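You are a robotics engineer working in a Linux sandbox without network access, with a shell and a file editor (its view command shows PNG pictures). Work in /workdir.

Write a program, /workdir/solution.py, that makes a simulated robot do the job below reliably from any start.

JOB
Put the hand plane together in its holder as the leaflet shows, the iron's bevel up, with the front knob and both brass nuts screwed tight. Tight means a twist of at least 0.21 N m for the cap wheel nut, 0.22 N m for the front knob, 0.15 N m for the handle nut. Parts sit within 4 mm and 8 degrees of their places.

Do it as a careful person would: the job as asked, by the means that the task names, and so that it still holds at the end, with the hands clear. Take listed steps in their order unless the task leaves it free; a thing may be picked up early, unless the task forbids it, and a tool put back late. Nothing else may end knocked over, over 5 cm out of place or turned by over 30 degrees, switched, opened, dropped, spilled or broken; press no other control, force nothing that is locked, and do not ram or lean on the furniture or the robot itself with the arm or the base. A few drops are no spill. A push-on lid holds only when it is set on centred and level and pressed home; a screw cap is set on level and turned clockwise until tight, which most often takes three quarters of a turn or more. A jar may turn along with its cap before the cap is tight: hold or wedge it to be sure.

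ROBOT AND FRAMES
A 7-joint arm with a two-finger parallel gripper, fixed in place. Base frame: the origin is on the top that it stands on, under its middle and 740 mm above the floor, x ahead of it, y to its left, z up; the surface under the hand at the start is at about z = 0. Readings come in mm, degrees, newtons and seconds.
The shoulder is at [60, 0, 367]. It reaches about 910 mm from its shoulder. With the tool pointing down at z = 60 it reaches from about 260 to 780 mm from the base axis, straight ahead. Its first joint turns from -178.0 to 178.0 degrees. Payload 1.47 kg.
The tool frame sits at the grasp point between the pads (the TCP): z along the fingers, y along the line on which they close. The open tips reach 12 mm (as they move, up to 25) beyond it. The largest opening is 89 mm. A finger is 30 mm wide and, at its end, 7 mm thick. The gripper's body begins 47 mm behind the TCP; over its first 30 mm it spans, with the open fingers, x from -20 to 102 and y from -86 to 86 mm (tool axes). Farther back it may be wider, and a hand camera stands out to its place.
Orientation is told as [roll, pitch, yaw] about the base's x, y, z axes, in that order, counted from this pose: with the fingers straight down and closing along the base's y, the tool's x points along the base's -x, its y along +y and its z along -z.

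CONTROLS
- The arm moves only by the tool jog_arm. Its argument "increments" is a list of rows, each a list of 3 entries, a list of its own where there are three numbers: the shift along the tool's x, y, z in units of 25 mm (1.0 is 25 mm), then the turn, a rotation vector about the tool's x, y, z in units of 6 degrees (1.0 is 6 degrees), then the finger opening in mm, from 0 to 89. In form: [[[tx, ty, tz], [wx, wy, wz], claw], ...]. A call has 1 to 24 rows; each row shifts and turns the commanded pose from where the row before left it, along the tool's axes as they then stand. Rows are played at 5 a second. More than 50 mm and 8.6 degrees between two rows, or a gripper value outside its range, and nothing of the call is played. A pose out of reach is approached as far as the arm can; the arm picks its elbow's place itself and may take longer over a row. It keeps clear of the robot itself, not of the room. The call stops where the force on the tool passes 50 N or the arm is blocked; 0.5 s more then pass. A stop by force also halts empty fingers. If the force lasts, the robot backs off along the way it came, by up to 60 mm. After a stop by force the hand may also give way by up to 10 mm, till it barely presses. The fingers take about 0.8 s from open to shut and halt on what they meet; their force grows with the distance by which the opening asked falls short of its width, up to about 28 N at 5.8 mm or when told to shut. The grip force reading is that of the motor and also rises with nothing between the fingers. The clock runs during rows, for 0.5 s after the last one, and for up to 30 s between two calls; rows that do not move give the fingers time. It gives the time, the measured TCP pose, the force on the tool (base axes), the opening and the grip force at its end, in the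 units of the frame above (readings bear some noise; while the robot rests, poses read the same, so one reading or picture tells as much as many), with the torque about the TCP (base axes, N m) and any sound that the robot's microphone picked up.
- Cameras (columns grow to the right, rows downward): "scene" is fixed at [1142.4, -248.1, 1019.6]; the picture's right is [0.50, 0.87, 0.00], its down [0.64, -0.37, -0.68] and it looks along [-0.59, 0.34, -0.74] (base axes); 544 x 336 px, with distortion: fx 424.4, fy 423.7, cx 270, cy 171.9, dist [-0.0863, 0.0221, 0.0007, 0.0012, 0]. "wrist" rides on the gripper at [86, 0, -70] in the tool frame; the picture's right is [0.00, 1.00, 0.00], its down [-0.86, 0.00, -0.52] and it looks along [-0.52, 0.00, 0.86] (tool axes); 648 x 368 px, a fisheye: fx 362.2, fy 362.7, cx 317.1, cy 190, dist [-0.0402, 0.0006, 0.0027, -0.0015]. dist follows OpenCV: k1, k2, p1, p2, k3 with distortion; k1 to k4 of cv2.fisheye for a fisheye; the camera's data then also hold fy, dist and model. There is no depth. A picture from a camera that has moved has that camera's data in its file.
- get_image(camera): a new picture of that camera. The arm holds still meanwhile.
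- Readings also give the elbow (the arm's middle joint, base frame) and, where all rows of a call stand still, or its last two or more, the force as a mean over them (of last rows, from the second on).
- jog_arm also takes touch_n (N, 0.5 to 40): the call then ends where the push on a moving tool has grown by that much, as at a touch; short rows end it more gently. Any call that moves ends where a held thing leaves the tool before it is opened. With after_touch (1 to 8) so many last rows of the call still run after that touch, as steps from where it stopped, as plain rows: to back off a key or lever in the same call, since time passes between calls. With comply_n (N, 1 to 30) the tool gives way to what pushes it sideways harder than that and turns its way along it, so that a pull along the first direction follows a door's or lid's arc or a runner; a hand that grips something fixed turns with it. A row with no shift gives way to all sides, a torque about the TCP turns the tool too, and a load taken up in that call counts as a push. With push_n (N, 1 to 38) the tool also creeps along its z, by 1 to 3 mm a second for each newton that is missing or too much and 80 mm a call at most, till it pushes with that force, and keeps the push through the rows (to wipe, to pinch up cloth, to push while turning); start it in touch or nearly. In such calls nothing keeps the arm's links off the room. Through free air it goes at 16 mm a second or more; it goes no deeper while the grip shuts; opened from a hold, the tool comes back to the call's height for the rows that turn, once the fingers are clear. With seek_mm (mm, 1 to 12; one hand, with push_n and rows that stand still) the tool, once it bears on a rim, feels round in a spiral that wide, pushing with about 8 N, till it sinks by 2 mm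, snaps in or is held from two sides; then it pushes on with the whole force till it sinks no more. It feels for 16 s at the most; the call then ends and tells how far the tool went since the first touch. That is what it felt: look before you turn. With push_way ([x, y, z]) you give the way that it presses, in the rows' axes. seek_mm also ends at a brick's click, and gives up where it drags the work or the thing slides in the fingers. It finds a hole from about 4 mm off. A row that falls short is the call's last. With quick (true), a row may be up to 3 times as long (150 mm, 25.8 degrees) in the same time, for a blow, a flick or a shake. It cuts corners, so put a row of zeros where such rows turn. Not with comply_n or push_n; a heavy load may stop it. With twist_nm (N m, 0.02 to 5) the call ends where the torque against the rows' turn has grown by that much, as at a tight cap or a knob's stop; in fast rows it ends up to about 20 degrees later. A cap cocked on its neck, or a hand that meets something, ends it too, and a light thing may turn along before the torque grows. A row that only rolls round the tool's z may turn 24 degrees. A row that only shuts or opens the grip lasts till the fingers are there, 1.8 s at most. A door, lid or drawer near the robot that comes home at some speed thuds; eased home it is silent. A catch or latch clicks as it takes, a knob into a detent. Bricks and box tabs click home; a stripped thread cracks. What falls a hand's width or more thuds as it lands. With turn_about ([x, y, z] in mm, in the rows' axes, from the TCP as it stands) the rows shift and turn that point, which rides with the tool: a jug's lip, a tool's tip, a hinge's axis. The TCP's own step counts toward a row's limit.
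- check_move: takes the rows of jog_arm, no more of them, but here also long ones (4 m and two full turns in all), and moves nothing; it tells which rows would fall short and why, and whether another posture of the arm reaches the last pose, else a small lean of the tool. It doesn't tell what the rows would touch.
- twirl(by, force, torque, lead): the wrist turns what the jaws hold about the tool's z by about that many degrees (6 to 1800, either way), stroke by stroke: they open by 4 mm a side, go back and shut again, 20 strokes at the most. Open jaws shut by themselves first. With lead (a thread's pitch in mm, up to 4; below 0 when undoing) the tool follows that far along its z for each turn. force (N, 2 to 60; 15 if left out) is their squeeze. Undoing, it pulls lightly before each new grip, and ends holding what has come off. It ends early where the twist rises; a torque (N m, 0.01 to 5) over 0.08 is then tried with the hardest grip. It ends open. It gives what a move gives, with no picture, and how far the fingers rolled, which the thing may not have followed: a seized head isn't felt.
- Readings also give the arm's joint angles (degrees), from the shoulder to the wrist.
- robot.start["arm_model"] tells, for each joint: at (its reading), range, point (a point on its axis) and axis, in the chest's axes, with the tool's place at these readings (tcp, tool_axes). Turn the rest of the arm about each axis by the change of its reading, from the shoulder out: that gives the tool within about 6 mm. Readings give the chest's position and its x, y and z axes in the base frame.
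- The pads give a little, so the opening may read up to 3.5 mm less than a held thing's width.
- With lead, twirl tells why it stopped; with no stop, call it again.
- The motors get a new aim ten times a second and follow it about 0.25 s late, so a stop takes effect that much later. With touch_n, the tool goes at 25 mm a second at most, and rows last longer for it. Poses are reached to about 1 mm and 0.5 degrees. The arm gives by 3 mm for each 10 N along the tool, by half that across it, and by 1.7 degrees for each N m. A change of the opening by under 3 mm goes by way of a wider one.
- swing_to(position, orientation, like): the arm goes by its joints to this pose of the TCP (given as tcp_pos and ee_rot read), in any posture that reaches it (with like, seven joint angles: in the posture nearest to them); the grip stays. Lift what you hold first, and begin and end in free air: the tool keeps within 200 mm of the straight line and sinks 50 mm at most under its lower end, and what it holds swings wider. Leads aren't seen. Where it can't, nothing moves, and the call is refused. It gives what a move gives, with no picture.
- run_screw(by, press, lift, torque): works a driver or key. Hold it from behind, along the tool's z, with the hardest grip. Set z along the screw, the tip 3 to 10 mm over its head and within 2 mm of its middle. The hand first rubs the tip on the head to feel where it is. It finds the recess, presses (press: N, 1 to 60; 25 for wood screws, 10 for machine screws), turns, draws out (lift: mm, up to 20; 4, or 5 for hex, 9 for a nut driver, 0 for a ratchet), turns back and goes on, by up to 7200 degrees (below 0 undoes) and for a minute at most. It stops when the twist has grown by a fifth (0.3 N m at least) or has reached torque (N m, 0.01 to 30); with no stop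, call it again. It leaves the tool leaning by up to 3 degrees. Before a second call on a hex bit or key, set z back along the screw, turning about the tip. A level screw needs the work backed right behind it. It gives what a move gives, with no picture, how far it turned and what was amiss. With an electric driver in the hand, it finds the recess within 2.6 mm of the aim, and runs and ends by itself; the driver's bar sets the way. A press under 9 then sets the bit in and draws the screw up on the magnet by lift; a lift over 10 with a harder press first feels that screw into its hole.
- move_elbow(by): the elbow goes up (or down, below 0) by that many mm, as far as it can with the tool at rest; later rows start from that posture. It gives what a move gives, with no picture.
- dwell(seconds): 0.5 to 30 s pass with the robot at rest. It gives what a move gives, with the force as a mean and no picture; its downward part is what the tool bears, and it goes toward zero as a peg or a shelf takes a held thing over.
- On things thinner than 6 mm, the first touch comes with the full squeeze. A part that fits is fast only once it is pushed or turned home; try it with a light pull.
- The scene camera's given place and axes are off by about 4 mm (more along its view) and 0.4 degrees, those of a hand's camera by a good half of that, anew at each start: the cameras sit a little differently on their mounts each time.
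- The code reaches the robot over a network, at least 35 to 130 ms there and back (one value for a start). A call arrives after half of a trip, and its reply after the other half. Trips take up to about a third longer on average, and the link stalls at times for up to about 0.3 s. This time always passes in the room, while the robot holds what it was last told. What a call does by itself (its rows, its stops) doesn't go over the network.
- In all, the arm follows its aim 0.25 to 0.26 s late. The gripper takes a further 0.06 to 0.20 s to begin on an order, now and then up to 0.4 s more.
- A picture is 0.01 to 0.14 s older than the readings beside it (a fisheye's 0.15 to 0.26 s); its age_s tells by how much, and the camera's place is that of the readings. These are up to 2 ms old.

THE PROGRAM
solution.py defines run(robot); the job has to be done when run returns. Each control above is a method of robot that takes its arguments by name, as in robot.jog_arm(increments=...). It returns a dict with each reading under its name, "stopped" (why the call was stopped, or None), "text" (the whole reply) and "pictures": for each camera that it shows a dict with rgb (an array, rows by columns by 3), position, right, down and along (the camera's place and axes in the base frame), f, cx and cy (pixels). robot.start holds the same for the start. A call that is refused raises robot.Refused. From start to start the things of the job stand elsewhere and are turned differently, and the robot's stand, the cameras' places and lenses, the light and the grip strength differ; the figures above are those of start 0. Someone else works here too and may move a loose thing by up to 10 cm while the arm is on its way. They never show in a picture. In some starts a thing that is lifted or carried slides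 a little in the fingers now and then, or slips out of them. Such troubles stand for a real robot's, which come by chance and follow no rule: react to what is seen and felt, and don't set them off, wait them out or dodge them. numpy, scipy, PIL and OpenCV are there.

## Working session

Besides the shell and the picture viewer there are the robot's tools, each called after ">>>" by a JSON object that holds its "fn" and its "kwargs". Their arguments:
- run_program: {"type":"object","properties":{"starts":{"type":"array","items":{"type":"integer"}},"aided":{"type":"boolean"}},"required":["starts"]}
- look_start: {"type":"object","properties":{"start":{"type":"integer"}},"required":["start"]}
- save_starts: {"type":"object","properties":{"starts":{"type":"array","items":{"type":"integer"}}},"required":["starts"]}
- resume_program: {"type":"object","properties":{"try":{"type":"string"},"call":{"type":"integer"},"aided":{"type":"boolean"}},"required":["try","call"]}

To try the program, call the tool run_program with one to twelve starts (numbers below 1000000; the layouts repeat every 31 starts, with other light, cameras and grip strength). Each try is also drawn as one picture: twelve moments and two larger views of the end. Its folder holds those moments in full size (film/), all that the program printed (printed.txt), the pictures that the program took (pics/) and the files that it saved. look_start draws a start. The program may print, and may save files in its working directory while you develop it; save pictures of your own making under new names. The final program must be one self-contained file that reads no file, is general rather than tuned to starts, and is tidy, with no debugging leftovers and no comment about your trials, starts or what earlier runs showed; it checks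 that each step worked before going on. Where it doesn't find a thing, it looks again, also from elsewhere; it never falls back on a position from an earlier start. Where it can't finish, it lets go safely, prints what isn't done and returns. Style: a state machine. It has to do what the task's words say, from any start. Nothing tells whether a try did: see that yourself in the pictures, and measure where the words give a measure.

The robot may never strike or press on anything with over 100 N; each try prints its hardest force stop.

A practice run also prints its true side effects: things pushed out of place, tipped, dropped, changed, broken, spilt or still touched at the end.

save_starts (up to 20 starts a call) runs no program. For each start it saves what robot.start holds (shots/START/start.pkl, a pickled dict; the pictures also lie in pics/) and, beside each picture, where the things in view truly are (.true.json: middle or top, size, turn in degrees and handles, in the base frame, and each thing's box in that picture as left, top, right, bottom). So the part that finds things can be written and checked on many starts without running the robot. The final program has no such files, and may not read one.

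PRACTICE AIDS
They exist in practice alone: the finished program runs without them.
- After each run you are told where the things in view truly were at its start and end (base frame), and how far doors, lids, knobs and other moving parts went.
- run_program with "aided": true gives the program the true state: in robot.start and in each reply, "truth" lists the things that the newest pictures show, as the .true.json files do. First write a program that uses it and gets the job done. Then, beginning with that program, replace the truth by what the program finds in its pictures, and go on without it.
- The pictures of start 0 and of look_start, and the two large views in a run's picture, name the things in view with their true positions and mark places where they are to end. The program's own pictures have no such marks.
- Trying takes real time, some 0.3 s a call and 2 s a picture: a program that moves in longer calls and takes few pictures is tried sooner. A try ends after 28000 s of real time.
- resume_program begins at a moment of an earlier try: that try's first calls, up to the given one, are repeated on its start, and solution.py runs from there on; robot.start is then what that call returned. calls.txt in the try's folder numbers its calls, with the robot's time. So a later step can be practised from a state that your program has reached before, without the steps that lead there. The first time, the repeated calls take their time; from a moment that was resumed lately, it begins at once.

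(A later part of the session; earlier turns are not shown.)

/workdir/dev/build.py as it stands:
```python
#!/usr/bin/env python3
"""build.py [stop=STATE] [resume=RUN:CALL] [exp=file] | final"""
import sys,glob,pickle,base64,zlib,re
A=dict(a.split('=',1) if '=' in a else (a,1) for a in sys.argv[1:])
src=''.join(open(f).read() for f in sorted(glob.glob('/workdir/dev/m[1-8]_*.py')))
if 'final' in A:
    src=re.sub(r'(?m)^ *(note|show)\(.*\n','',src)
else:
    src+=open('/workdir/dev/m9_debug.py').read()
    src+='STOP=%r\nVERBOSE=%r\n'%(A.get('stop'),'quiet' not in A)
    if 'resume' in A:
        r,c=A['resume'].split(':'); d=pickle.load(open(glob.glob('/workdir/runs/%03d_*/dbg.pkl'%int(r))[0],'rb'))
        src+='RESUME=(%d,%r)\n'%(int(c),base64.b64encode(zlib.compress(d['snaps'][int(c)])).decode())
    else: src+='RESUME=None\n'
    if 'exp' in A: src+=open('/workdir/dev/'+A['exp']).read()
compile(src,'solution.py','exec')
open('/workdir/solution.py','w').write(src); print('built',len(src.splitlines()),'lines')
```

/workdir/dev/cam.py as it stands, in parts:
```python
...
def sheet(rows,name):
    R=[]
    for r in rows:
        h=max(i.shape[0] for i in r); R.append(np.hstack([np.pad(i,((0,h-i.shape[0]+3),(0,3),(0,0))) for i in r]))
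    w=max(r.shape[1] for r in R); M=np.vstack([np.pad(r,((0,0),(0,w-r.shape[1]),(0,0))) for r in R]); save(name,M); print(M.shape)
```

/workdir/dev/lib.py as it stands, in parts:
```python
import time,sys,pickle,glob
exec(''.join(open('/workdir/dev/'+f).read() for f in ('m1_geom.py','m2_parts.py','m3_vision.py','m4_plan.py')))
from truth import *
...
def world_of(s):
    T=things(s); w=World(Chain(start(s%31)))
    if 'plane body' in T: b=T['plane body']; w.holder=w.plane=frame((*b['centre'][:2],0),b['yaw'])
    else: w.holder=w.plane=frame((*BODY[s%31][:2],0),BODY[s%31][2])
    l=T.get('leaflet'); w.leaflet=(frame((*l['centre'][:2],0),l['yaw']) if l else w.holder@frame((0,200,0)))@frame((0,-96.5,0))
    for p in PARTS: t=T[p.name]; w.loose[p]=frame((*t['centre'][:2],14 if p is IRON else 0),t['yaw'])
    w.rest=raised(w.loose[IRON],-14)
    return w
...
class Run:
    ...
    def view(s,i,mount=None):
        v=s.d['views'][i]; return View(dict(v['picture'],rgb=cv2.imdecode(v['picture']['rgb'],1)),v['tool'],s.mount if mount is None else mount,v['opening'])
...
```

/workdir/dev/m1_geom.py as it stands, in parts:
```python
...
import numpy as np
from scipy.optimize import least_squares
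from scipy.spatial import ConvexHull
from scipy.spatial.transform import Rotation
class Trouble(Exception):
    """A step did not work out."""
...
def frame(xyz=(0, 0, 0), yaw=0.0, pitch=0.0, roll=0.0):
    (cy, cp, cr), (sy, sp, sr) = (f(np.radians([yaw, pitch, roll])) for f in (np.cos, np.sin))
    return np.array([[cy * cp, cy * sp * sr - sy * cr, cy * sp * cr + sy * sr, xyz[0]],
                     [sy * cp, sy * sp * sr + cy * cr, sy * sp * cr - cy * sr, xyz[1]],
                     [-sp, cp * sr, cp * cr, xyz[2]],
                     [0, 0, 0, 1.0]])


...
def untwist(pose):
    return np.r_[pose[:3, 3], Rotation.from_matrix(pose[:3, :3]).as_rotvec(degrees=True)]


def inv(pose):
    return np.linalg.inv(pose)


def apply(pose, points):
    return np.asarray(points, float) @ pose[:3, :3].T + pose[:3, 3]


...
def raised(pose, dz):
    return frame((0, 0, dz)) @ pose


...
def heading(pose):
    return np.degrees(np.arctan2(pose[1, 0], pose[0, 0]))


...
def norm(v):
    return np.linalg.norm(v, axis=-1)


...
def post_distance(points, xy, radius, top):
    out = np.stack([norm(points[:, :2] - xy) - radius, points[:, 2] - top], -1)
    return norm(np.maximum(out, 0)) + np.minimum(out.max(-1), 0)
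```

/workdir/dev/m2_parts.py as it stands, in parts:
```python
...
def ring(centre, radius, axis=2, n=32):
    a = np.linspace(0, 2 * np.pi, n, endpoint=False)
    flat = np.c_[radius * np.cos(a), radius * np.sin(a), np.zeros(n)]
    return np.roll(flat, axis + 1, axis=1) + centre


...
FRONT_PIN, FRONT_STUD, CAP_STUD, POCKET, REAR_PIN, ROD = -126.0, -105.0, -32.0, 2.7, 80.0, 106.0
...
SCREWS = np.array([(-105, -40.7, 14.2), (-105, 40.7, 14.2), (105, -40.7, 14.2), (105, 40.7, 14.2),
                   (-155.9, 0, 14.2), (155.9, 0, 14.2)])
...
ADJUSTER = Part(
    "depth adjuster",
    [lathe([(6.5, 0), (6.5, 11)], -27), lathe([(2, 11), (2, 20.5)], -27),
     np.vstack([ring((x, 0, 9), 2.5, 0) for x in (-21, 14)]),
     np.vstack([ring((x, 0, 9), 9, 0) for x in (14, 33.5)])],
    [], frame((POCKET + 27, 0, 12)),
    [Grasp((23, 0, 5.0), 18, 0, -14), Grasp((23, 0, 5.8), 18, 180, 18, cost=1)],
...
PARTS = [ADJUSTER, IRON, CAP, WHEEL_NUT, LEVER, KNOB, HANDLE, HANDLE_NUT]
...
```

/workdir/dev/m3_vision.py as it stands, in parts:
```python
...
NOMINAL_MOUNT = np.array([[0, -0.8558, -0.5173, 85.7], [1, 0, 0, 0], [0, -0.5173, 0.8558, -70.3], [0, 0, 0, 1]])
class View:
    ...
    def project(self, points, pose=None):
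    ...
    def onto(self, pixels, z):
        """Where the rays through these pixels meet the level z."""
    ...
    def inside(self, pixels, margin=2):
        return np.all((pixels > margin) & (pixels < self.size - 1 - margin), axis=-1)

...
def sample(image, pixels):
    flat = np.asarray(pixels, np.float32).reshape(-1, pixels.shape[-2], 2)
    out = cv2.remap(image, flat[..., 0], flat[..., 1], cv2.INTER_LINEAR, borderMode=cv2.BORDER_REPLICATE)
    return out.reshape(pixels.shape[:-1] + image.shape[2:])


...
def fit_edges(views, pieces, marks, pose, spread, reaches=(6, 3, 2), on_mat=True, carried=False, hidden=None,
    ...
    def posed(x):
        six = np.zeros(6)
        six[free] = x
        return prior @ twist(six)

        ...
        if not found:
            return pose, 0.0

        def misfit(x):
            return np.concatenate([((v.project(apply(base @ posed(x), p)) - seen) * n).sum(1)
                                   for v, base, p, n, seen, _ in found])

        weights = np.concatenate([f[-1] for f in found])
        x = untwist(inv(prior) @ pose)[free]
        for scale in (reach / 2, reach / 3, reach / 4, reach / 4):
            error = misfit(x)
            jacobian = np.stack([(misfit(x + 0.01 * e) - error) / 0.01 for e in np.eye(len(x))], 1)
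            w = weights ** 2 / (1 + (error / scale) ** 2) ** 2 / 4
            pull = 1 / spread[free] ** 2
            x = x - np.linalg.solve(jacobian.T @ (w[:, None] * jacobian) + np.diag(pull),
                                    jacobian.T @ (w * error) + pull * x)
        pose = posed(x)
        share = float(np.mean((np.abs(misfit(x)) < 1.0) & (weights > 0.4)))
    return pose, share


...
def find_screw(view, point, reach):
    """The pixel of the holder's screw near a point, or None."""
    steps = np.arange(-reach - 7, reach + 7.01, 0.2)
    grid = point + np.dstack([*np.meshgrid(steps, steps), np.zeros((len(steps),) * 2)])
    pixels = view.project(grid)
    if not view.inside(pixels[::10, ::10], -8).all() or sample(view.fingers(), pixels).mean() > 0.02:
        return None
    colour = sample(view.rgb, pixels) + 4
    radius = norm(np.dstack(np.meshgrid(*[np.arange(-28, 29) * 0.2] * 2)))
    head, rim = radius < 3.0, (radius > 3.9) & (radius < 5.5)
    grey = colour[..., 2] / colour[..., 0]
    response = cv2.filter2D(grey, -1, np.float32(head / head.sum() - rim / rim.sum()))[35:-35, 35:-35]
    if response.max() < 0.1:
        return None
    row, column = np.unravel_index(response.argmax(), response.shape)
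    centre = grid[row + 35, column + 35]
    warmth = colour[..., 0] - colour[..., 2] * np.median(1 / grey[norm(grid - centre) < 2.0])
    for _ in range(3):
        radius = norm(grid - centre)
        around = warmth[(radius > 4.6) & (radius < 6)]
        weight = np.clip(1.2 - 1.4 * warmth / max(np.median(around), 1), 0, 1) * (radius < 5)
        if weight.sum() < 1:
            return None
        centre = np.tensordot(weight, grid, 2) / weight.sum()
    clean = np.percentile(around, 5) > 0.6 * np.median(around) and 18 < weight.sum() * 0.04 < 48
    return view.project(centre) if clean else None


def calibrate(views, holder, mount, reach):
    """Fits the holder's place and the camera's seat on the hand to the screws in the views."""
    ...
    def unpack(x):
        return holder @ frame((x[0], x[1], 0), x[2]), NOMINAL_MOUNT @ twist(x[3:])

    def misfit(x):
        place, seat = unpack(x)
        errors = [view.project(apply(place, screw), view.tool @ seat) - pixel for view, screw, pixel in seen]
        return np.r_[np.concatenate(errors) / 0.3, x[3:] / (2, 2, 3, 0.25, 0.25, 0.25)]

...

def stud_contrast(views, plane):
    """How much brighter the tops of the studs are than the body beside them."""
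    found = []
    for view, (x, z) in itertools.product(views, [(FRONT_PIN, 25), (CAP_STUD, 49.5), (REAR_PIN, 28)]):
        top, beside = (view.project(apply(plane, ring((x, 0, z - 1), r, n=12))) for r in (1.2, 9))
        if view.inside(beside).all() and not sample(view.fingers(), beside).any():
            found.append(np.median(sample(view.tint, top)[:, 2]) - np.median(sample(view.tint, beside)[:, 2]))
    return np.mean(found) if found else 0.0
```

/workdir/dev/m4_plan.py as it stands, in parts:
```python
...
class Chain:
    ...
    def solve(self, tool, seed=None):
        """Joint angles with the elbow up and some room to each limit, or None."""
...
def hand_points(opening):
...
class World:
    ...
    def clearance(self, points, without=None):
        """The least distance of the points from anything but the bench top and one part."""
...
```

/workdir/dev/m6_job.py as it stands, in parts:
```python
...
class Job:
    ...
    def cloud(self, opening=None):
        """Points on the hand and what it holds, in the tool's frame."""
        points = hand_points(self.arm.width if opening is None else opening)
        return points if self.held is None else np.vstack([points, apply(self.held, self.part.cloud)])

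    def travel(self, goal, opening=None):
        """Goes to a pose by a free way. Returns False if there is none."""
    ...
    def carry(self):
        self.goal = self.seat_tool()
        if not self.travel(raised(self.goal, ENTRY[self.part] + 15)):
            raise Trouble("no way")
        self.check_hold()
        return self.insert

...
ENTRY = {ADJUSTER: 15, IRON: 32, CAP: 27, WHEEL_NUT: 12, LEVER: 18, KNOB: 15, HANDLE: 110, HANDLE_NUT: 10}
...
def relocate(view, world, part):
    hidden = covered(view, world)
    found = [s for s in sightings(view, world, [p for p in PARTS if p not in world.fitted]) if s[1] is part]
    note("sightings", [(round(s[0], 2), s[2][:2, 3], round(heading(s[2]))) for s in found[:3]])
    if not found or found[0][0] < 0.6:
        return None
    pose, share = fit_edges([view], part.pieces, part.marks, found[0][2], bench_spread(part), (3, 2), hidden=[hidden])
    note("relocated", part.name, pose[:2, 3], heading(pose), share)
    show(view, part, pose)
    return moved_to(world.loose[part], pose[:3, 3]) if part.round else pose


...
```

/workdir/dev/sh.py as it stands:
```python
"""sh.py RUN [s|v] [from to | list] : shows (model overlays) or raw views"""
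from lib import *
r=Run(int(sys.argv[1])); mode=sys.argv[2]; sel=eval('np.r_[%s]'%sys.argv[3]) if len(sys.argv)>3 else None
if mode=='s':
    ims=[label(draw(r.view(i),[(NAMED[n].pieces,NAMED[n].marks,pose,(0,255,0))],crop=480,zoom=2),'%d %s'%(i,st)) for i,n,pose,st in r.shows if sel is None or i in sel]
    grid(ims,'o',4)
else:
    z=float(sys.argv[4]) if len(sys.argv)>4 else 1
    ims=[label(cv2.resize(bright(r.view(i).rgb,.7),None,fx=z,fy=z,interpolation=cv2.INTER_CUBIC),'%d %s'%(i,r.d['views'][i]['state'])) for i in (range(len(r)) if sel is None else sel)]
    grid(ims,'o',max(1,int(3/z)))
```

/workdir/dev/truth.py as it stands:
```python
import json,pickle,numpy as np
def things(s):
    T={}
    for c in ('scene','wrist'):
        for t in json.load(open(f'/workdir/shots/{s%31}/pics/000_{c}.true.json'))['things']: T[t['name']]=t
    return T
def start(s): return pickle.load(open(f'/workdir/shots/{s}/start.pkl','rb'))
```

View /workdir/pics/o.png

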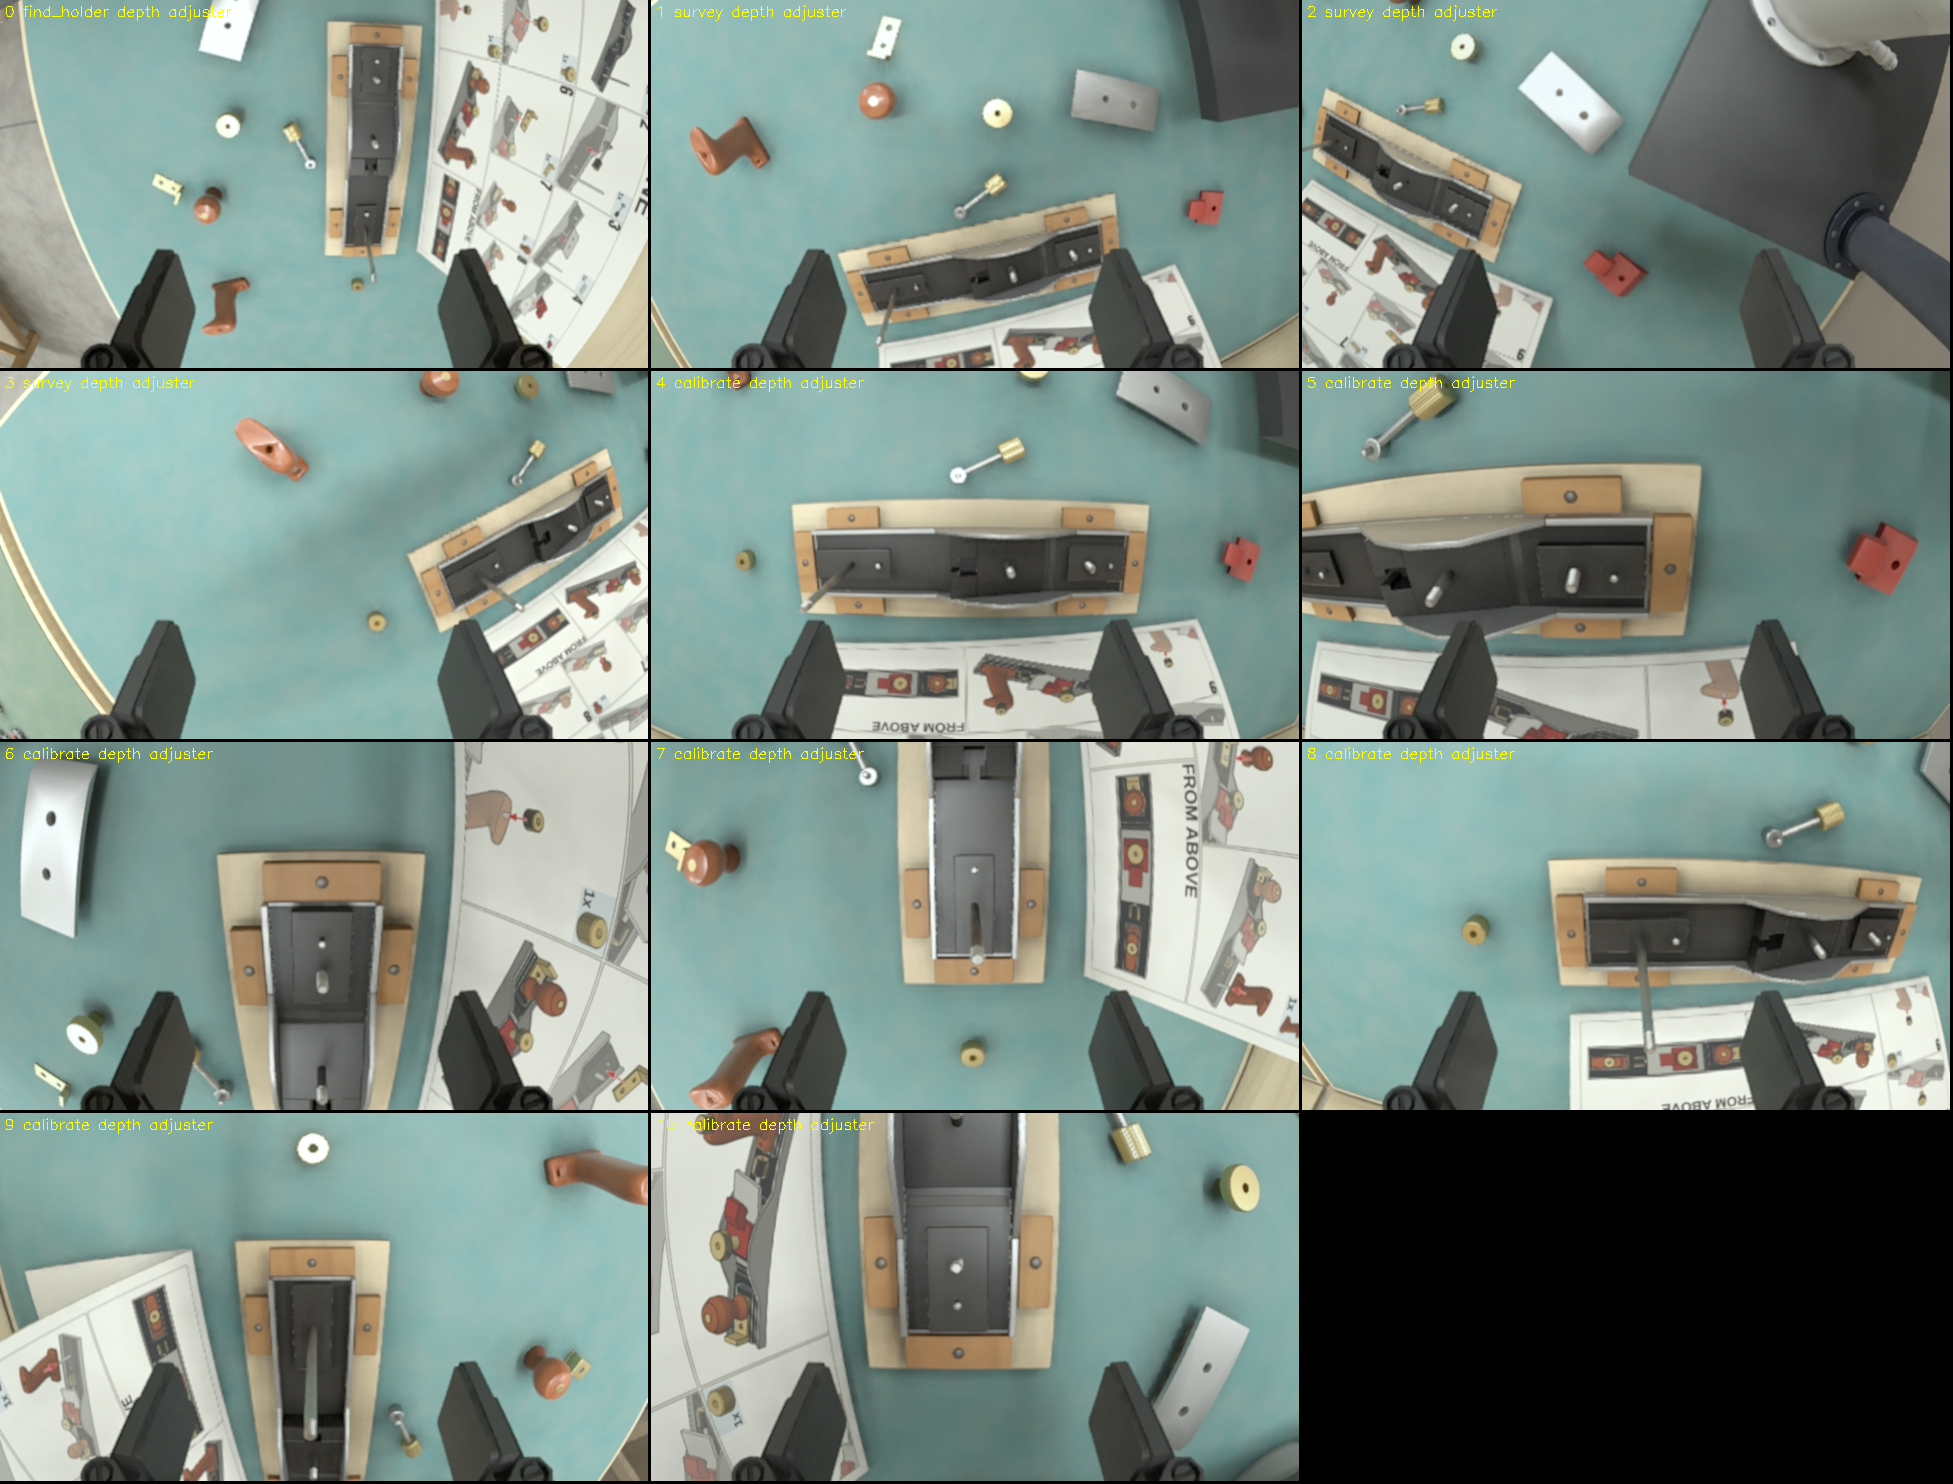

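```bash
cd /workdir/dev; cat > t5.py <<'EOF'
from lib import *
r=Run(8); H=frame((400,350,0))
ims=[]
for i in range(4,11):
    v=r.view(i); row=[]
    for s in SCREWS:
        point=apply(H,s); reach=3
        steps = np.arange(-reach - 7, reach + 7.01, 0.2)
        grid_ = point + np.dstack([*np.meshgrid(steps, steps), np.zeros((len(steps),) * 2)])
        px=v.project(grid_)
        c=sample(v.rgb,px)
        row.append(np.clip(c*1.5,0,255).astype(np.uint8))
        print(i,s,v.inside(px).mean().round(2),find_screw(v,point,3), c[50,50].round(), c[50,75].round())
    ims.append(row)
sheet(ims,'o')
EOF
python3 t5.py
```

```text
4 [-105.   -40.7   14.2] 1.0 [438.32 147.4 ] [77. 65. 48.] [123.  94.  61.]
4 [-105.    40.7   14.2] 1.0 [430.83 233.76] [81. 68. 53.] [116.  88.  60.]
4 [105.  -40.7  14.2] 1.0 [200.   146.76] [127. 120. 109.] [179. 138.  90.]
4 [105.   40.7  14.2] 1.0 [206.85 233.39] [96. 86. 74.] [152. 113.  72.]
4 [-155.9    0.    14.2] 1.0 [483.95 192.03] [81. 65. 48.] [96. 71. 47.]
4 [155.9   0.   14.2] 1.0 [153.93 191.43] [118. 108.  97.] [188. 143.  92.]
5 [-105.   -40.7   14.2] 1.0 [268.02 125.58] [103.  99.  92.] [147. 110.  67.]
5 [-105.    40.7   14.2] 1.0 [277.53 256.36] [72. 69. 63.] [131.  94.  58.]
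5 [105.  -40.7  14.2] 0.0 None [176. 130.  75.] [176. 130.  75.]
5 [105.   40.7  14.2] 1.0 [ 26.32 239.44] [101.  87.  69.] [160. 119.  71.]
5 [-155.9    0.    14.2] 1.0 [367.96 198.09] [52. 49. 43.] [92. 65. 39.]
5 [155.9   0.   14.2] 0.0 None [36. 35. 32.] [37. 36. 32.]
6 [-105.   -40.7   14.2] 1.0 [248.68 228.79] [116. 114. 106.] [139. 104.  67.]
6 [-105.    40.7   14.2] 1.0 [393.63 227.55] [74. 71. 64.] [130.  93.  57.]
6 [105.  -40.7  14.2] 0.0 None [113. 114. 105.] [110. 111. 104.]
6 [105.   40.7  14.2] 0.0 None [116. 119. 111.] [113. 116. 108.]
6 [-155.9    0.    14.2] 1.0 [321.55 140.18] [93. 90. 83.] [141. 106.  71.]
6 [155.9   0.   14.2] 0.0 None [36. 36. 33.] [36. 36. 33.]
7 [-105.   -40.7   14.2] 0.0 None [182. 171. 134.] [181. 170. 134.]
7 [-105.    40.7   14.2] 0.0 None [151. 138. 107.] [151. 138. 107.]
7 [105.  -40.7  14.2] 1.0 [265.42 161.93] [136. 133. 124.] [170. 131.  90.]
7 [105.   40.7  14.2] 1.0 [379.54 161.8 ] [91. 86. 79.] [135.  98.  65.]
7 [-155.9    0.    14.2] 0.0 None [40. 40. 36.] [40. 40. 36.]
7 [155.9   0.   14.2] 1.0 None [104.  98.  89.] [173. 129.  82.]
8 [-105.   -40.7   14.2] 1.0 [578.63 149.43] [89. 69. 48.] [88. 68. 46.]
8 [-105.    40.7   14.2] 1.0 [553.11 227.27] [110.  88.  65.] [102.  77.  49.]
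8 [105.  -40.7  14.2] 1.0 [339.29 140.35] [79. 76. 66.] [135. 101.  65.]
8 [105.   40.7  14.2] 1.0 None [89. 83. 69.] [144. 106.  68.]
8 [-155.9    0.    14.2] 1.0 None [102.  79.  56.] [95. 73. 50.]
8 [155.9   0.   14.2] 1.0 [268.84 191.81] [89. 85. 75.] [158. 116.  71.]
9 [-105.   -40.7   14.2] 0.0 None [126.  93.  57.] [126.  93.  57.]
9 [-105.    40.7   14.2] 0.0 None [118.  86.  56.] [120.  88.  58.]
9 [105.  -40.7  14.2] 1.0 [366.36 214.6 ] [97. 93. 84.] [148. 108.  66.]
9 [105.   40.7  14.2] 1.0 [258.   214.61] [98. 95. 87.] [124.  90.  56.]
9 [-155.9    0.    14.2] 0.0 None [43. 45. 39.] [43. 45. 39.]
9 [155.9   0.   14.2] 1.0 [311.76 149.56] [117. 115. 105.] [162. 118.  72.]
10 [-105.   -40.7   14.2] 1.0 [384.06 149.39] [127. 123. 115.] [170. 129.  82.]
10 [-105.    40.7   14.2] 1.0 [229.7  149.83] [124. 120. 112.] [148. 109.  68.]
10 [105.  -40.7  14.2] 0.0 None [170. 165. 143.] [168. 167. 149.]
10 [105.   40.7  14.2] 0.0 None [58. 61. 58.] [58. 60. 57.]
10 [-155.9    0.    14.2] 1.0 [306.88 240.04] [84. 81. 74.] [135.  97.  59.]
10 [155.9   0.   14.2] 0.0 None [104. 108. 100.] [103. 107. 100.]
(728, 624, 3)
```

View /workdir/pics/o.png

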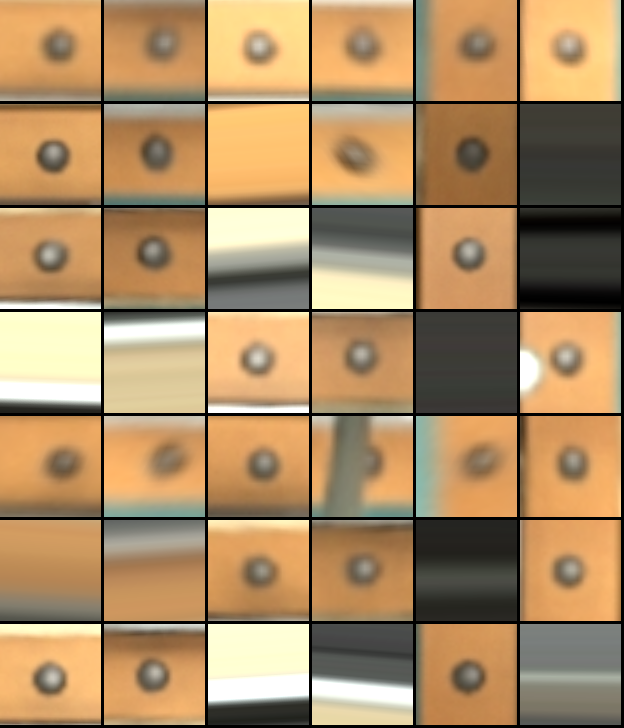

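```bash
cd /workdir/dev; python3 - <<'EOF'
s=open('m3_vision.py').read()
old=s[s.index("    radius = norm(np.dstack(np.meshgrid(*[np.arange(-28, 29)"):s.index("    if response.max() < 0.1:")]
new='''    grey = colour[..., 2] / colour[..., 0]
    head, patch = cv2.GaussianBlur(grey, (0, 0), 7), cv2.GaussianBlur(grey, (0, 0), 3)
    rim = np.max([np.roll(patch, np.round(d[:2]).astype(int), (0, 1)) for d in ring((0, 0, 0), 26, n=8)], 0)
    response = (head - rim)[35:-35, 35:-35]
'''
s=s.replace(old,new).replace("if response.max() < 0.1:","if response.max() < 0.06:")
open('m3_vision.py','w').write(s)
EOF
cat > t5.py <<'EOF'
from lib import *
r=Run(8); H=frame((398,346,0),1); V=[r.view(i) for i in range(4,11)]; m=NOMINAL_MOUNT
t=time.time()
for reach in (9,3,2):
    H,m,c=calibrate(V,H,m,reach); print(H[:2,3],heading(H),untwist(inv(NOMINAL_MOUNT)@m),c,time.time()-t)
E=[]
for v in V:
    for s in SCREWS:
        p=find_screw(v,apply(H,s),2)
        if p is not None: E.append(v.onto(p,14.2)[:2]-apply(H,s)[:2])
print(np.array(E).T)
print(stud_contrast(V,H),stud_contrast(V,H@frame(yaw=180)))
EOF
python3 t5.py;  ./build.py stop='approach plane iron'
```

```text
[398. 346.] 0.9999999999999998 [ 0.  0.  0. -0.  0.  0.] 0 0.23020482063293457
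[398. 346.] 1.0000000000000002 [ 0.  0.  0. -0.  0.  0.] 0 0.32562899589538574
[398. 346.] 1.0000000000000002 [ 0.  0.  0. -0.  0.  0.] 0 0.40403175354003906
[[1.62 2.99 1.85 1.68 1.25 2.59 2.33 2.58 1.4  2.66 1.62]
 [1.65 1.1  0.73 2.44 1.61 0.86 2.16 0.82 2.7  2.03 1.39]]
0.16495165 -0.07783734
built 1247 lines
```

>>> {"fn": "run_program", "kwargs": {"starts": [2], "aided": true}}

```text
start 2: the program ran to its end; ended at 58 s after 30 calls; force stops 0; side effects: none; picture: runs/009_start2/film.png
truly, at the start (base frame, mm): depth adjuster middle [387.0, 263.0, 10.0], turned -154.0 degrees; plane iron middle [214.0, 189.0, 16.0], turned -19.0 degrees; lever cap middle [94.0, 346.0, 10.0], turned -14.0 degrees; mouth lever middle [446.0, 69.0, 10.0], turned -120.0 degrees; plane handle middle [644.0, 134.0, 50.0], turned -71.0 degrees; cap wheel nut middle [349.0, 176.0, 14.0], turned 85.0 degrees; front knob middle [462.0, 136.0, 27.0], turned -85.0 degrees; handle nut middle [634.0, 349.0, 8.0], turned 156.0 degrees; iron rest middle [215.0, 189.0, 7.0], turned -19.0 degrees; plane body middle [400.0, 350.0, 67.0], turned 0.0 degrees; leaflet middle [350.0, 524.0, 133.0], turned 3.0 degrees
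truly, at the end (base frame, mm): depth adjuster middle [387.0, 263.0, 10.0], turned -154.0 degrees; plane iron middle [214.0, 189.0, 16.0], turned -19.0 degrees; lever cap middle [94.0, 346.0, 10.0], turned -14.0 degrees; mouth lever middle [446.0, 69.0, 10.0], turned -120.0 degrees; plane handle middle [644.0, 134.0, 50.0], turned -71.0 degrees; cap wheel nut middle [349.0, 176.0, 14.0], turned 85.0 degrees; front knob middle [462.0, 136.0, 27.0], turned -85.0 degrees; handle nut middle [634.0, 349.0, 8.0], turned 156.0 degrees; plane body middle [400.0, 350.0, 67.0], turned 0.0 degrees; iron rest middle [215.0, 189.0, 7.0], turned -19.0 degrees; leaflet middle [350.0, 524.0, 133.0], turned 3.0 degrees
[0 t=0 v0] find_holder depth adjuster
   holder 0.93
   leaflet 0.98
[2 t=1 v1] survey depth adjuster
   stock plane iron 0.98
   stock front knob 0.88
   stock cap wheel nut 0.86
   stock plane handle 0.85
   stock lever cap 0.83
   stock depth adjuster 0.82
   stock mouth lever 0.81
   stock handle nut 0.80
[11 t=19 v4] calibrate depth adjuster
   calibrated 7 0 [ 0.  0.  0. -0.  0.  0.] [396. 344.] -0.00
   TROUBLE the holder's screws are not to be seen
Traceback (most recent call last):
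  File "solution.py", line 1234, in run
    else: job.run(getattr(job, first))
          ~~~~~~~^^^^^^^^^^^^^^^^^^^^^
  File "solution.py", line 943, in run
    state = state()
  File "solution.py", line 1211, in g
    try: return f(self)
                ~^^^^^^
  File "solution.py", line 1040, in calibrate
    raise Trouble("the holder's screws are not to be seen")
<run_path>.Trouble: the holder's screws are not to be seen

END calls 30 t 57.6 pictures 11 cpu 7
```

```bash
cd /workdir/dev; python3 - <<'EOF'
s=open('m3_vision.py').read()
old=s[s.index("        x = untwist(inv(prior) @ pose)[free]\n"):s.index("        pose = posed(x)\n")]
new='''        x = robust_fit(misfit, untwist(inv(prior) @ pose)[free], spread[free], weights / 2,
                       (reach / 2, reach / 3, reach / 4, reach / 4))
'''
s=s.replace(old,new)
old=s[s.index("    def misfit(x):\n        place, seat = unpack(x)"):s.index("def stud_contrast")]
new='''    def misfit(x):
        place, seat = unpack(x)
        return np.concatenate([view.project(apply(place, screw), view.tool @ seat) - pixel
                               for view, screw, pixel in seen])

    x = robust_fit(misfit, np.r_[0, 0, 0, untwist(inv(NOMINAL_MOUNT) @ mount)],
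                   np.array([20, 20, 10, 2, 2, 3, 0.25, 0.25, 0.25]), 3.0, (20, 10, 5, 3, 2, 1.5, 1, 1))
    found, mount = unpack(x)
    for view in views:
        view.pose = view.tool @ mount
    return found, mount, int(np.sum(norm(misfit(x).reshape(-1, 2)) < 1))


'''
s=s.replace(old,new)
open('m3_vision.py','w').write(s)
s=open('m1_geom.py').read()
s=s.replace("from scipy.optimize import least_squares\n","")
s+='''def robust_fit(misfit, x, spread, weights, scales):
    """Gauss-Newton steps from `x` that discount misfits beyond each scale and draw `x` to zero."""
    pull = 1 / spread ** 2
    for scale in scales:
        error = misfit(x)
        jacobian = np.stack([(misfit(x + 0.01 * e) - error) / 0.01 for e in np.eye(len(x))], 1)
        w = (weights / (1 + (error / scale) ** 2)) ** 2
        x = x - np.linalg.solve(jacobian.T @ (w[:, None] * jacobian) + np.diag(pull),
                                jacobian.T @ (w * error) + pull * x)
    return x


'''
open('m1_geom.py','w').write(s)
EOF
python3 t5.py;  ./build.py stop='approach plane iron'
```

```text
[400.11 349.77] -0.06731199261002349 [ 0.6  -1.16 -1.76 -0.29  0.02  0.14] 25 0.2745697498321533
[400.11 349.77] -0.06739127774222471 [ 0.6  -1.16 -1.75 -0.29  0.02  0.14] 25 0.43583106994628906
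[400.11 349.77] -0.06735138970030645 [ 0.6  -1.16 -1.75 -0.29  0.02  0.14] 25 0.5827445983886719
[[ 0.27  0.23 -0.02  0.16  0.25 -0.13 -0.05  0.08  0.09  0.08  0.1  -0.04  0.06 -0.24 -0.21 -0.12 -0.44  0.12  0.01 -0.42 -0.45 -0.39  0.14  0.    0.1 ]
 [-0.21 -0.3  -0.25 -0.23 -0.21 -0.09 -0.13  0.18  0.22  0.1  -0.07  0.09  0.    0.29  0.07  0.01  0.32  0.22  0.05 -0.02 -0.1  -0.19  0.09 -0.06  0.06]]
0.84482664 0.023719247
built 1253 lines
```

>>> {"fn": "run_program", "kwargs": {"starts": [2], "aided": true}}

```text
start 2: the program ran to its end; ended at 74 s after 42 calls; force stops 0; side effects: lp adjuster is still touched; picture: runs/010_start2/film.png
truly, at the start (base frame, mm): depth adjuster middle [387.0, 263.0, 10.0], turned -154.0 degrees; plane iron middle [214.0, 189.0, 16.0], turned -19.0 degrees; lever cap middle [94.0, 346.0, 10.0], turned -14.0 degrees; mouth lever middle [446.0, 69.0, 10.0], turned -120.0 degrees; plane handle middle [644.0, 134.0, 50.0], turned -71.0 degrees; cap wheel nut middle [349.0, 176.0, 14.0], turned 85.0 degrees; front knob middle [462.0, 136.0, 27.0], turned -85.0 degrees; handle nut middle [634.0, 349.0, 8.0], turned 156.0 degrees; iron rest middle [215.0, 189.0, 7.0], turned -19.0 degrees; plane body middle [400.0, 350.0, 67.0], turned 0.0 degrees; leaflet middle [350.0, 524.0, 133.0], turned 3.0 degrees
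truly, at the end (base frame, mm): depth adjuster middle [394.0, 268.0, 80.0], turned -153.0 degrees; plane iron middle [214.0, 189.0, 16.0], turned -19.0 degrees; lever cap middle [94.0, 346.0, 10.0], turned -14.0 degrees; mouth lever middle [446.0, 69.0, 10.0], turned -120.0 degrees; plane handle middle [644.0, 134.0, 50.0], turned -71.0 degrees; cap wheel nut middle [349.0, 176.0, 14.0], turned 85.0 degrees; front knob middle [462.0, 136.0, 27.0], turned -85.0 degrees; handle nut middle [634.0, 349.0, 8.0], turned 156.0 degrees; plane body middle [400.0, 350.0, 67.0], turned 0.0 degrees; leaflet middle [350.0, 524.0, 133.0], turned 3.0 degrees
[0 t=0 v0] find_holder depth adjuster
   holder 0.92
   leaflet 0.96
[2 t=1 v1] survey depth adjuster
   stock plane iron 0.97
   stock front knob 0.87
   stock cap wheel nut 0.86
   stock plane handle 0.84
   stock lever cap 0.84
   stock depth adjuster 0.83
   stock handle nut 0.79
   stock mouth lever 0.77
[11 t=19 v4] calibrate depth adjuster
   calibrated 7 24 [ 0.28 -1.04 -1.95 -0.29  0.08  0.11] [400.04 349.93] -0.01
   studs [np.float32(0.83094525), np.float32(0.010933729)]
[30 t=58 v11] approach depth adjuster
      truth depth adjuster [387.0, 263.0, 10.0] -154.0 0 [0.0, 21.0]
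   sightings [(np.float64(0.74), array([385.87, 262.65]), -154), (np.float64(0.3), array([379.24, 259.08]), 30), (np.float64(0.23), array([-150.78,  268.17]), -11)]
   relocated depth adjuster [385.88 262.65] -153.63 0.68
      truth depth adjuster [387.0, 263.0, 10.0] -154.0 0 [0.0, 21.0]
   sightings [(np.float64(0.65), array([385.41, 262.29]), -153), (np.float64(0.44), array([ 19.62, 276.82]), -12), (np.float64(0.41), array([338.95, 156.91]), -120)]
   relocated depth adjuster [385.47 262.32] -153.39 0.55
[35 t=64 v13] pick depth adjuster
   gripped 18.10 27.80 [ 0.29 -0.24 -0.31] [0.2, -0.7, 0.2] [ 0.54  0.37  0.39 -0.22 -0.3  -0.09]
   lifted 18.10 [-0.45, -0.16, -0.6] [-0.02, 0.01, -0.03]
      truth depth adjuster [394.0, 268.0, 80.0] -153.0 0 [70.0, 90.0]
   in hand [-0.4  -0.12 -0.66  0.02  1.21  0.05] 0.50
[42 t=74 v14] carry depth adjuster
   TROUBLE no way
Traceback (most recent call last):
  File "solution.py", line 1240, in run
    else: job.run(getattr(job, first))
          ~~~~~~~^^^^^^^^^^^^^^^^^^^^^
  File "solution.py", line 949, in run
    state = state()
  File "solution.py", line 1217, in g
    try: return f(self)
                ~^^^^^^
  File "solution.py", line 1111, in carry
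    raise Trouble("no way")
<run_path>.Trouble: no way

END calls 42 t 73.5 pictures 14 cpu 13
```

```bash
cd /workdir/dev; python3 sh.py 10 s; cat > t6.py <<'EOF'
from lib import *
w=world_of(2); del w.loose[ADJUSTER]
for p in PARTS:
  for g in p.grasps[:2]:
    held=inv(g.tool); 
    for h in (0,15,30,45):
        T=raised(w.plane@p.seat@g.tool,h)
        P=apply(inv(w.plane)@T,hand_points(g.width)); Q=apply(inv(w.plane)@T,apply(held,p.cloud))
        print(p.name,g.yaw,h,'hand %.1f part %.1f rod %.1f'%(w.clearance(apply(w.plane,P)),w.clearance(apply(w.plane,Q)),post_distance(P,(ROD,0),3,127).min()),w.chain.solve(T))
  break
EOF
python3 t6.py
```

```text
(483, 1449, 3)
depth adjuster 0 0 hand -17.8 part -18.8 rod 19.6 [  57.35   38.09  -13.51  123.49  -11.6     9.83 -121.4 ]
depth adjuster 0 15 hand -7.6 part -18.8 rod 25.3 [  57.18   35.55  -13.39  124.22  -12.22   11.58 -121.37]
depth adjuster 0 30 hand 7.4 part -8.0 rod 36.7 [  56.96   33.05  -13.2   124.84  -12.8    13.41 -121.36]
depth adjuster 0 45 hand 22.4 part 7.0 rod 36.8 [  56.67   30.59  -12.93  125.33  -13.33   15.33 -121.38]
depth adjuster 180 0 hand -17.9 part -18.8 rod 1.7 [ 63.82  38.9  -19.51 125.51 -15.85   5.59  65.26]
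depth adjuster 180 15 hand -7.8 part -18.8 rod 12.9 [ 63.64  36.22 -19.45 126.27 -16.81   7.39  65.37]
depth adjuster 180 30 hand 7.2 part -8.0 rod 26.8 [ 63.35  33.56 -19.26 126.92 -17.81   9.29  65.51]
depth adjuster 180 45 hand 22.2 part 7.0 rod 37.1 [ 62.94  30.94 -18.92 127.44 -18.75  11.28  65.61]
```

View /workdir/pics/o.png

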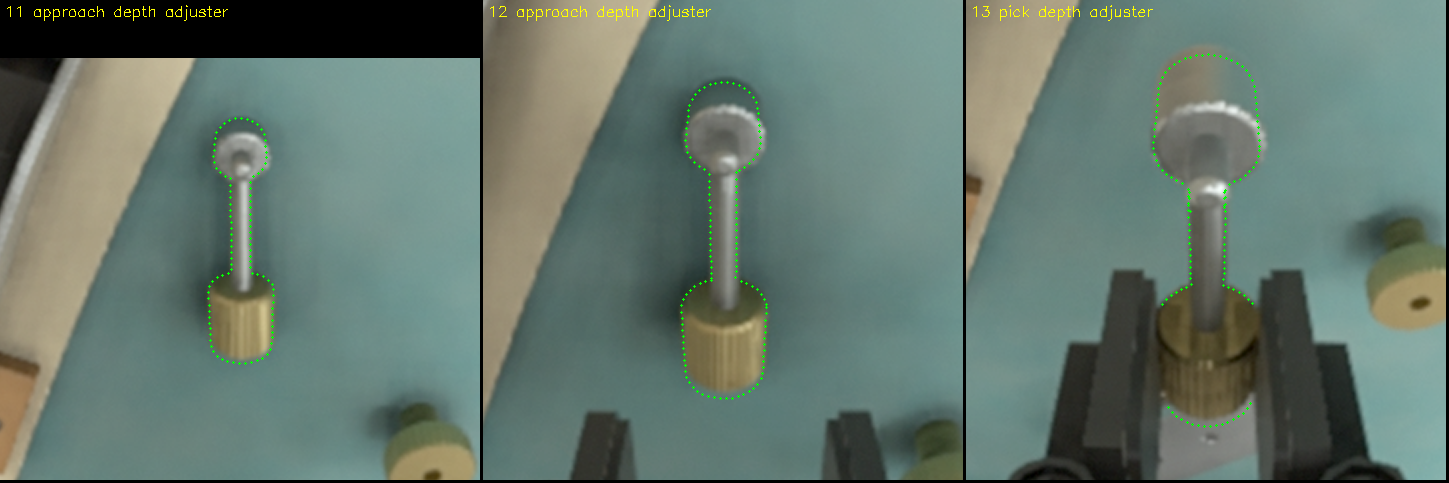

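```bash
cd /workdir/dev; python3 - <<'EOF'
s=open('m6_job.py').read()
s=s.replace('''        if not self.travel(raised(self.goal, ENTRY[self.part] + 15)):
            raise Trouble("no way")
''','''        hover = raised(self.goal, ENTRY[self.part] + 15)
        while self.world.clearance(apply(hover, self.cloud())) < 10 and hover[2, 3] < 400:
            hover = raised(hover, 5)
        if not self.travel(hover):
            raise Trouble("no way")
''')
s=s.replace('''[(round(s[0], 2), s[2][:2, 3], round(heading(s[2]))) for s in found[:3]]''','''*["%.2f %s %d" % (s[0], s[2][:2, 3], heading(s[2])) for s in found[:2]]''')
open('m6_job.py','w').write(s)
s=open('m2_parts.py').read()
s=s.replace('''     np.vstack([ring((x, 0, 9), 2.5, 0) for x in (-21, 14)]),
     np.vstack([ring((x, 0, 9), 9, 0) for x in (14, 33.5)])],
    [], ''','''     np.vstack([ring((x, 0, 9), 2.5, 0) for x in (-21, 15.5)]),
     np.vstack([ring((x, 0, 9), 9, 0) for x in (15.5, 33.5)])],
    [ring((-27, 0, 11), 6.5)], ''')
open('m2_parts.py','w').write(s)
EOF
./build.py stop='approach cap wheel' resume=10:30
```

```text
built 1256 lines
```

>>> {"fn": "resume_program", "kwargs": {"try": "010_start2", "call": 30, "aided": true}}

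```text
start 2: the program ran to its end; ended at 162 s after 84 calls; force stops 0; side effects: none; picture: runs/011_start2/film.png
truly, at the start (base frame, mm): depth adjuster middle [387.0, 263.0, 10.0], turned -154.0 degrees; plane iron middle [214.0, 189.0, 16.0], turned -19.0 degrees; lever cap middle [94.0, 346.0, 10.0], turned -14.0 degrees; mouth lever middle [446.0, 69.0, 10.0], turned -120.0 degrees; plane handle middle [644.0, 134.0, 50.0], turned -71.0 degrees; cap wheel nut middle [349.0, 176.0, 14.0], turned 85.0 degrees; front knob middle [462.0, 136.0, 27.0], turned -85.0 degrees; handle nut middle [634.0, 349.0, 8.0], turned 156.0 degrees; iron rest middle [215.0, 189.0, 7.0], turned -19.0 degrees; plane body middle [400.0, 350.0, 67.0], turned 0.0 degrees; leaflet middle [350.0, 524.0, 133.0], turned 3.0 degrees
truly, at the end (base frame, mm): depth adjuster middle [428.0, 350.0, 22.0], turned 1.0 degrees; plane iron middle [386.0, 349.0, 26.0], turned 0.0 degrees; lever cap middle [379.0, 350.0, 37.0], turned 0.0 degrees; mouth lever middle [446.0, 69.0, 10.0], turned -120.0 degrees; plane handle middle [644.0, 134.0, 50.0], turned -71.0 degrees; cap wheel nut middle [349.0, 176.0, 14.0], turned 85.0 degrees; front knob middle [462.0, 136.0, 27.0], turned -85.0 degrees; handle nut middle [634.0, 349.0, 8.0], turned 156.0 degrees; plane body middle [400.0, 350.0, 67.0], turned 0.0 degrees; leaflet middle [350.0, 524.0, 133.0], turned 3.0 degrees; iron rest middle [215.0, 189.0, 7.0], turned -19.0 degrees
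.0] [ 0.16 -0.76 -1.1  -0.3   0.   -0.03]
   lifted 51.00 [-0.25, -0.32, -2.02] [-0.02, -0.06, 0.0]
      truth plane iron [212.0, 190.0, 86.0] -20.0 0 [83.0, 89.0]
   in hand [-0.7   0.36 -0.38 -0.03 -0.83 -0.48] 0.85
[72 t=112 v9] carry plane iron
      truth plane iron [385.0, 351.0, 81.0] -1.0 12 [67.0, 95.0]
   in hand [-0.76  0.38 -0.25 -0.01 -0.69 -0.32] 0.72
[75 t=115 v10] insert plane iron
   settled [-0.09 -0.3  34.29] [-0.04 -0.02 -1.97]
    #79 stopped stopped in row 20: the force on the tool changed by as much as was asked; the commanded po
   down stopped in row 20: the force on the tool changed by as much as was asked; the commanded pose now lies on the row's line, as far along as the tool got [ 0.56 -0.91  0.41] [-0.13 -0.09 -1.85]
      truth plane iron [385.0, 350.0, 26.0] 0.0 12 [12.0, 40.0]
   in hand [-0.71  0.4  -0.12 -0.09 -0.63 -0.53] 0.77
[81 t=124 v11] release plane iron
      truth plane iron [386.0, 349.0, 26.0] 0.0 12 [12.0, 39.0]
[84 t=127 v12] approach lever cap
      truth lever cap [94.0, 346.0, 10.0] -14.0 12 [-14.0, 35.0]
   sightings 0.82 [ 94.14 345.38] -14 0.41 [ 90.21 346.41] 151
   relocated lever cap [ 94.16 345.38] -14.37 0.76
      truth lever cap [94.0, 346.0, 10.0] -14.0 12 [-14.0, 35.0]
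   sightings 0.82 [ 93.67 345.35] -14 0.43 [ 90.04 346.37] 179
   relocated lever cap [ 93.68 345.37] -14.36 0.72
[89 t=133 v14] pick lever cap
   gripped 24.20 27.70 [ 0.08 -0.09 -0.02] [-0.5, -0.6, 0.0] [ 0.45  0.79 -0.08  0.21 -0.2  -0.05]
   lifted 24.20 [0.06, -0.13, -1.25] [-0.01, -0.05, 0.03]
      truth lever cap [96.0, 345.0, 80.0] -14.0 12 [55.0, 104.0]
   in hand [ 0.26  0.01 -0.03  0.03 -0.95  0.04] 0.64
[97 t=142 v15] carry lever cap
      truth lever cap [383.0, 350.0, 80.0] 0.0 1 [62.0, 98.0]
   in hand [ 0.12 -0.12 -0.74  0.01  0.21 -0.06] 0.60
[100 t=145 v16] insert lever cap
   settled [-0.42  0.1  30.42] [-0.12 -0.19 -1.73]
    #109 stopped stopped in row 18: the force on the tool changed by as much as was asked; the commanded po
   down stopped in row 18: the force on the tool changed by as much as was asked; the commanded pose now lies on the row's line, as far along as the tool got [-0.62  0.4   0.32] [-0.39  0.28  0.47]
      truth lever cap [379.0, 350.0, 37.0] 0.0 0 [19.0, 55.0]
   in hand [ 0.13  0.02  0.12 -0.01 -0.85  0.09] 0.59
[111 t=159 v17] release lever cap
      truth lever cap [379.0, 350.0, 37.0] 0.0 0 [20.0, 55.0]
[114 t=162 v18] approach cap wheel nut
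END calls 114 t 162.1 pictures 18 cpu 6
```

```bash
cd /workdir/dev; head -30 ../runs/011_start2/printed.txt | cut -c1-250; python3 sh.py 11 s
```

```text
[30 t=0 v0] approach depth adjuster
      truth depth adjuster [387.0, 263.0, 10.0] -154.0 0 [0.0, 21.0]
   sightings 0.74 [386.33 262.48] -154 0.37 [-148.    263.15] -10
   relocated depth adjuster [386.34 262.48] -154.05 0.72
      truth depth adjuster [387.0, 263.0, 10.0] -154.0 0 [0.0, 21.0]
   sightings 0.65 [385.48 262.09] -153 0.43 [342.08 162.26] -124
   relocated depth adjuster [385.48 262.1 ] -153.40 0.57
[35 t=64 v2] pick depth adjuster
   gripped 18.00 27.80 [ 0.19  0.13 -0.33] [0.5, -0.3, 0.3] [-0.58  0.85  0.16  0.15 -0.   -0.19]
   lifted 18.00 [-0.08, -0.05, -0.61] [0.0, 0.02, 0.02]
      truth depth adjuster [394.0, 266.0, 80.0] -153.0 0 [70.0, 91.0]
   in hand [-0.54 -0.36 -0.56  0.07  1.64  0.23] 0.66
[48 t=79 v3] carry depth adjuster
      truth depth adjuster [430.0, 350.0, 72.0] 0.0 0 [61.0, 82.0]
   in hand [-0.48  0.21 -0.71 -0.02  1.47 -0.1 ] 0.63
[51 t=86 v4] insert depth adjuster
   settled [-0.16  0.38 18.  ] [-0.06 -0.02 -0.42]
    #55 stopped stopped in row 12: the force on the tool changed by as much as was asked; the commanded po
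   down stopped in row 12: the force on the tool changed by as much as was asked; the commanded pose now lies on the row's line, as far along as the tool got [-0.21  0.65 -0.03] [ 0.22 -0.62  0.53]
      truth depth adjuster [428.0, 350.0, 22.0] 0.0 0 [12.0, 33.0]
   in hand [-0.52  0.04 -0.76  0.02  0.92  0.06] 0.49
[57 t=94 v5] release depth adjuster
      truth depth adjuster [428.0, 350.0, 22.0] 0.0 0 [12.0, 33.0]
[60 t=97 v6] approach plane iron
      truth plane iron [214.0, 189.0, 16.0] -19.0 0 [14.0, 19.0]
   sightings 0.93 [213.9  188.76] -19 0.82 [216.19 187.97] 160
   relocated plane iron [213.9  188.76] -19.24 0.99
      truth plane iron [214.0, 189.0, 16.0] -19.0 0 [14.0, 19.0]
   sightings 0.89 [213.91 189.06] -19 0.83 [217.08 187.96] 160
   relocated plane iron [213.88 189.07] -19.23 0.88
(2415, 1932, 3)
```

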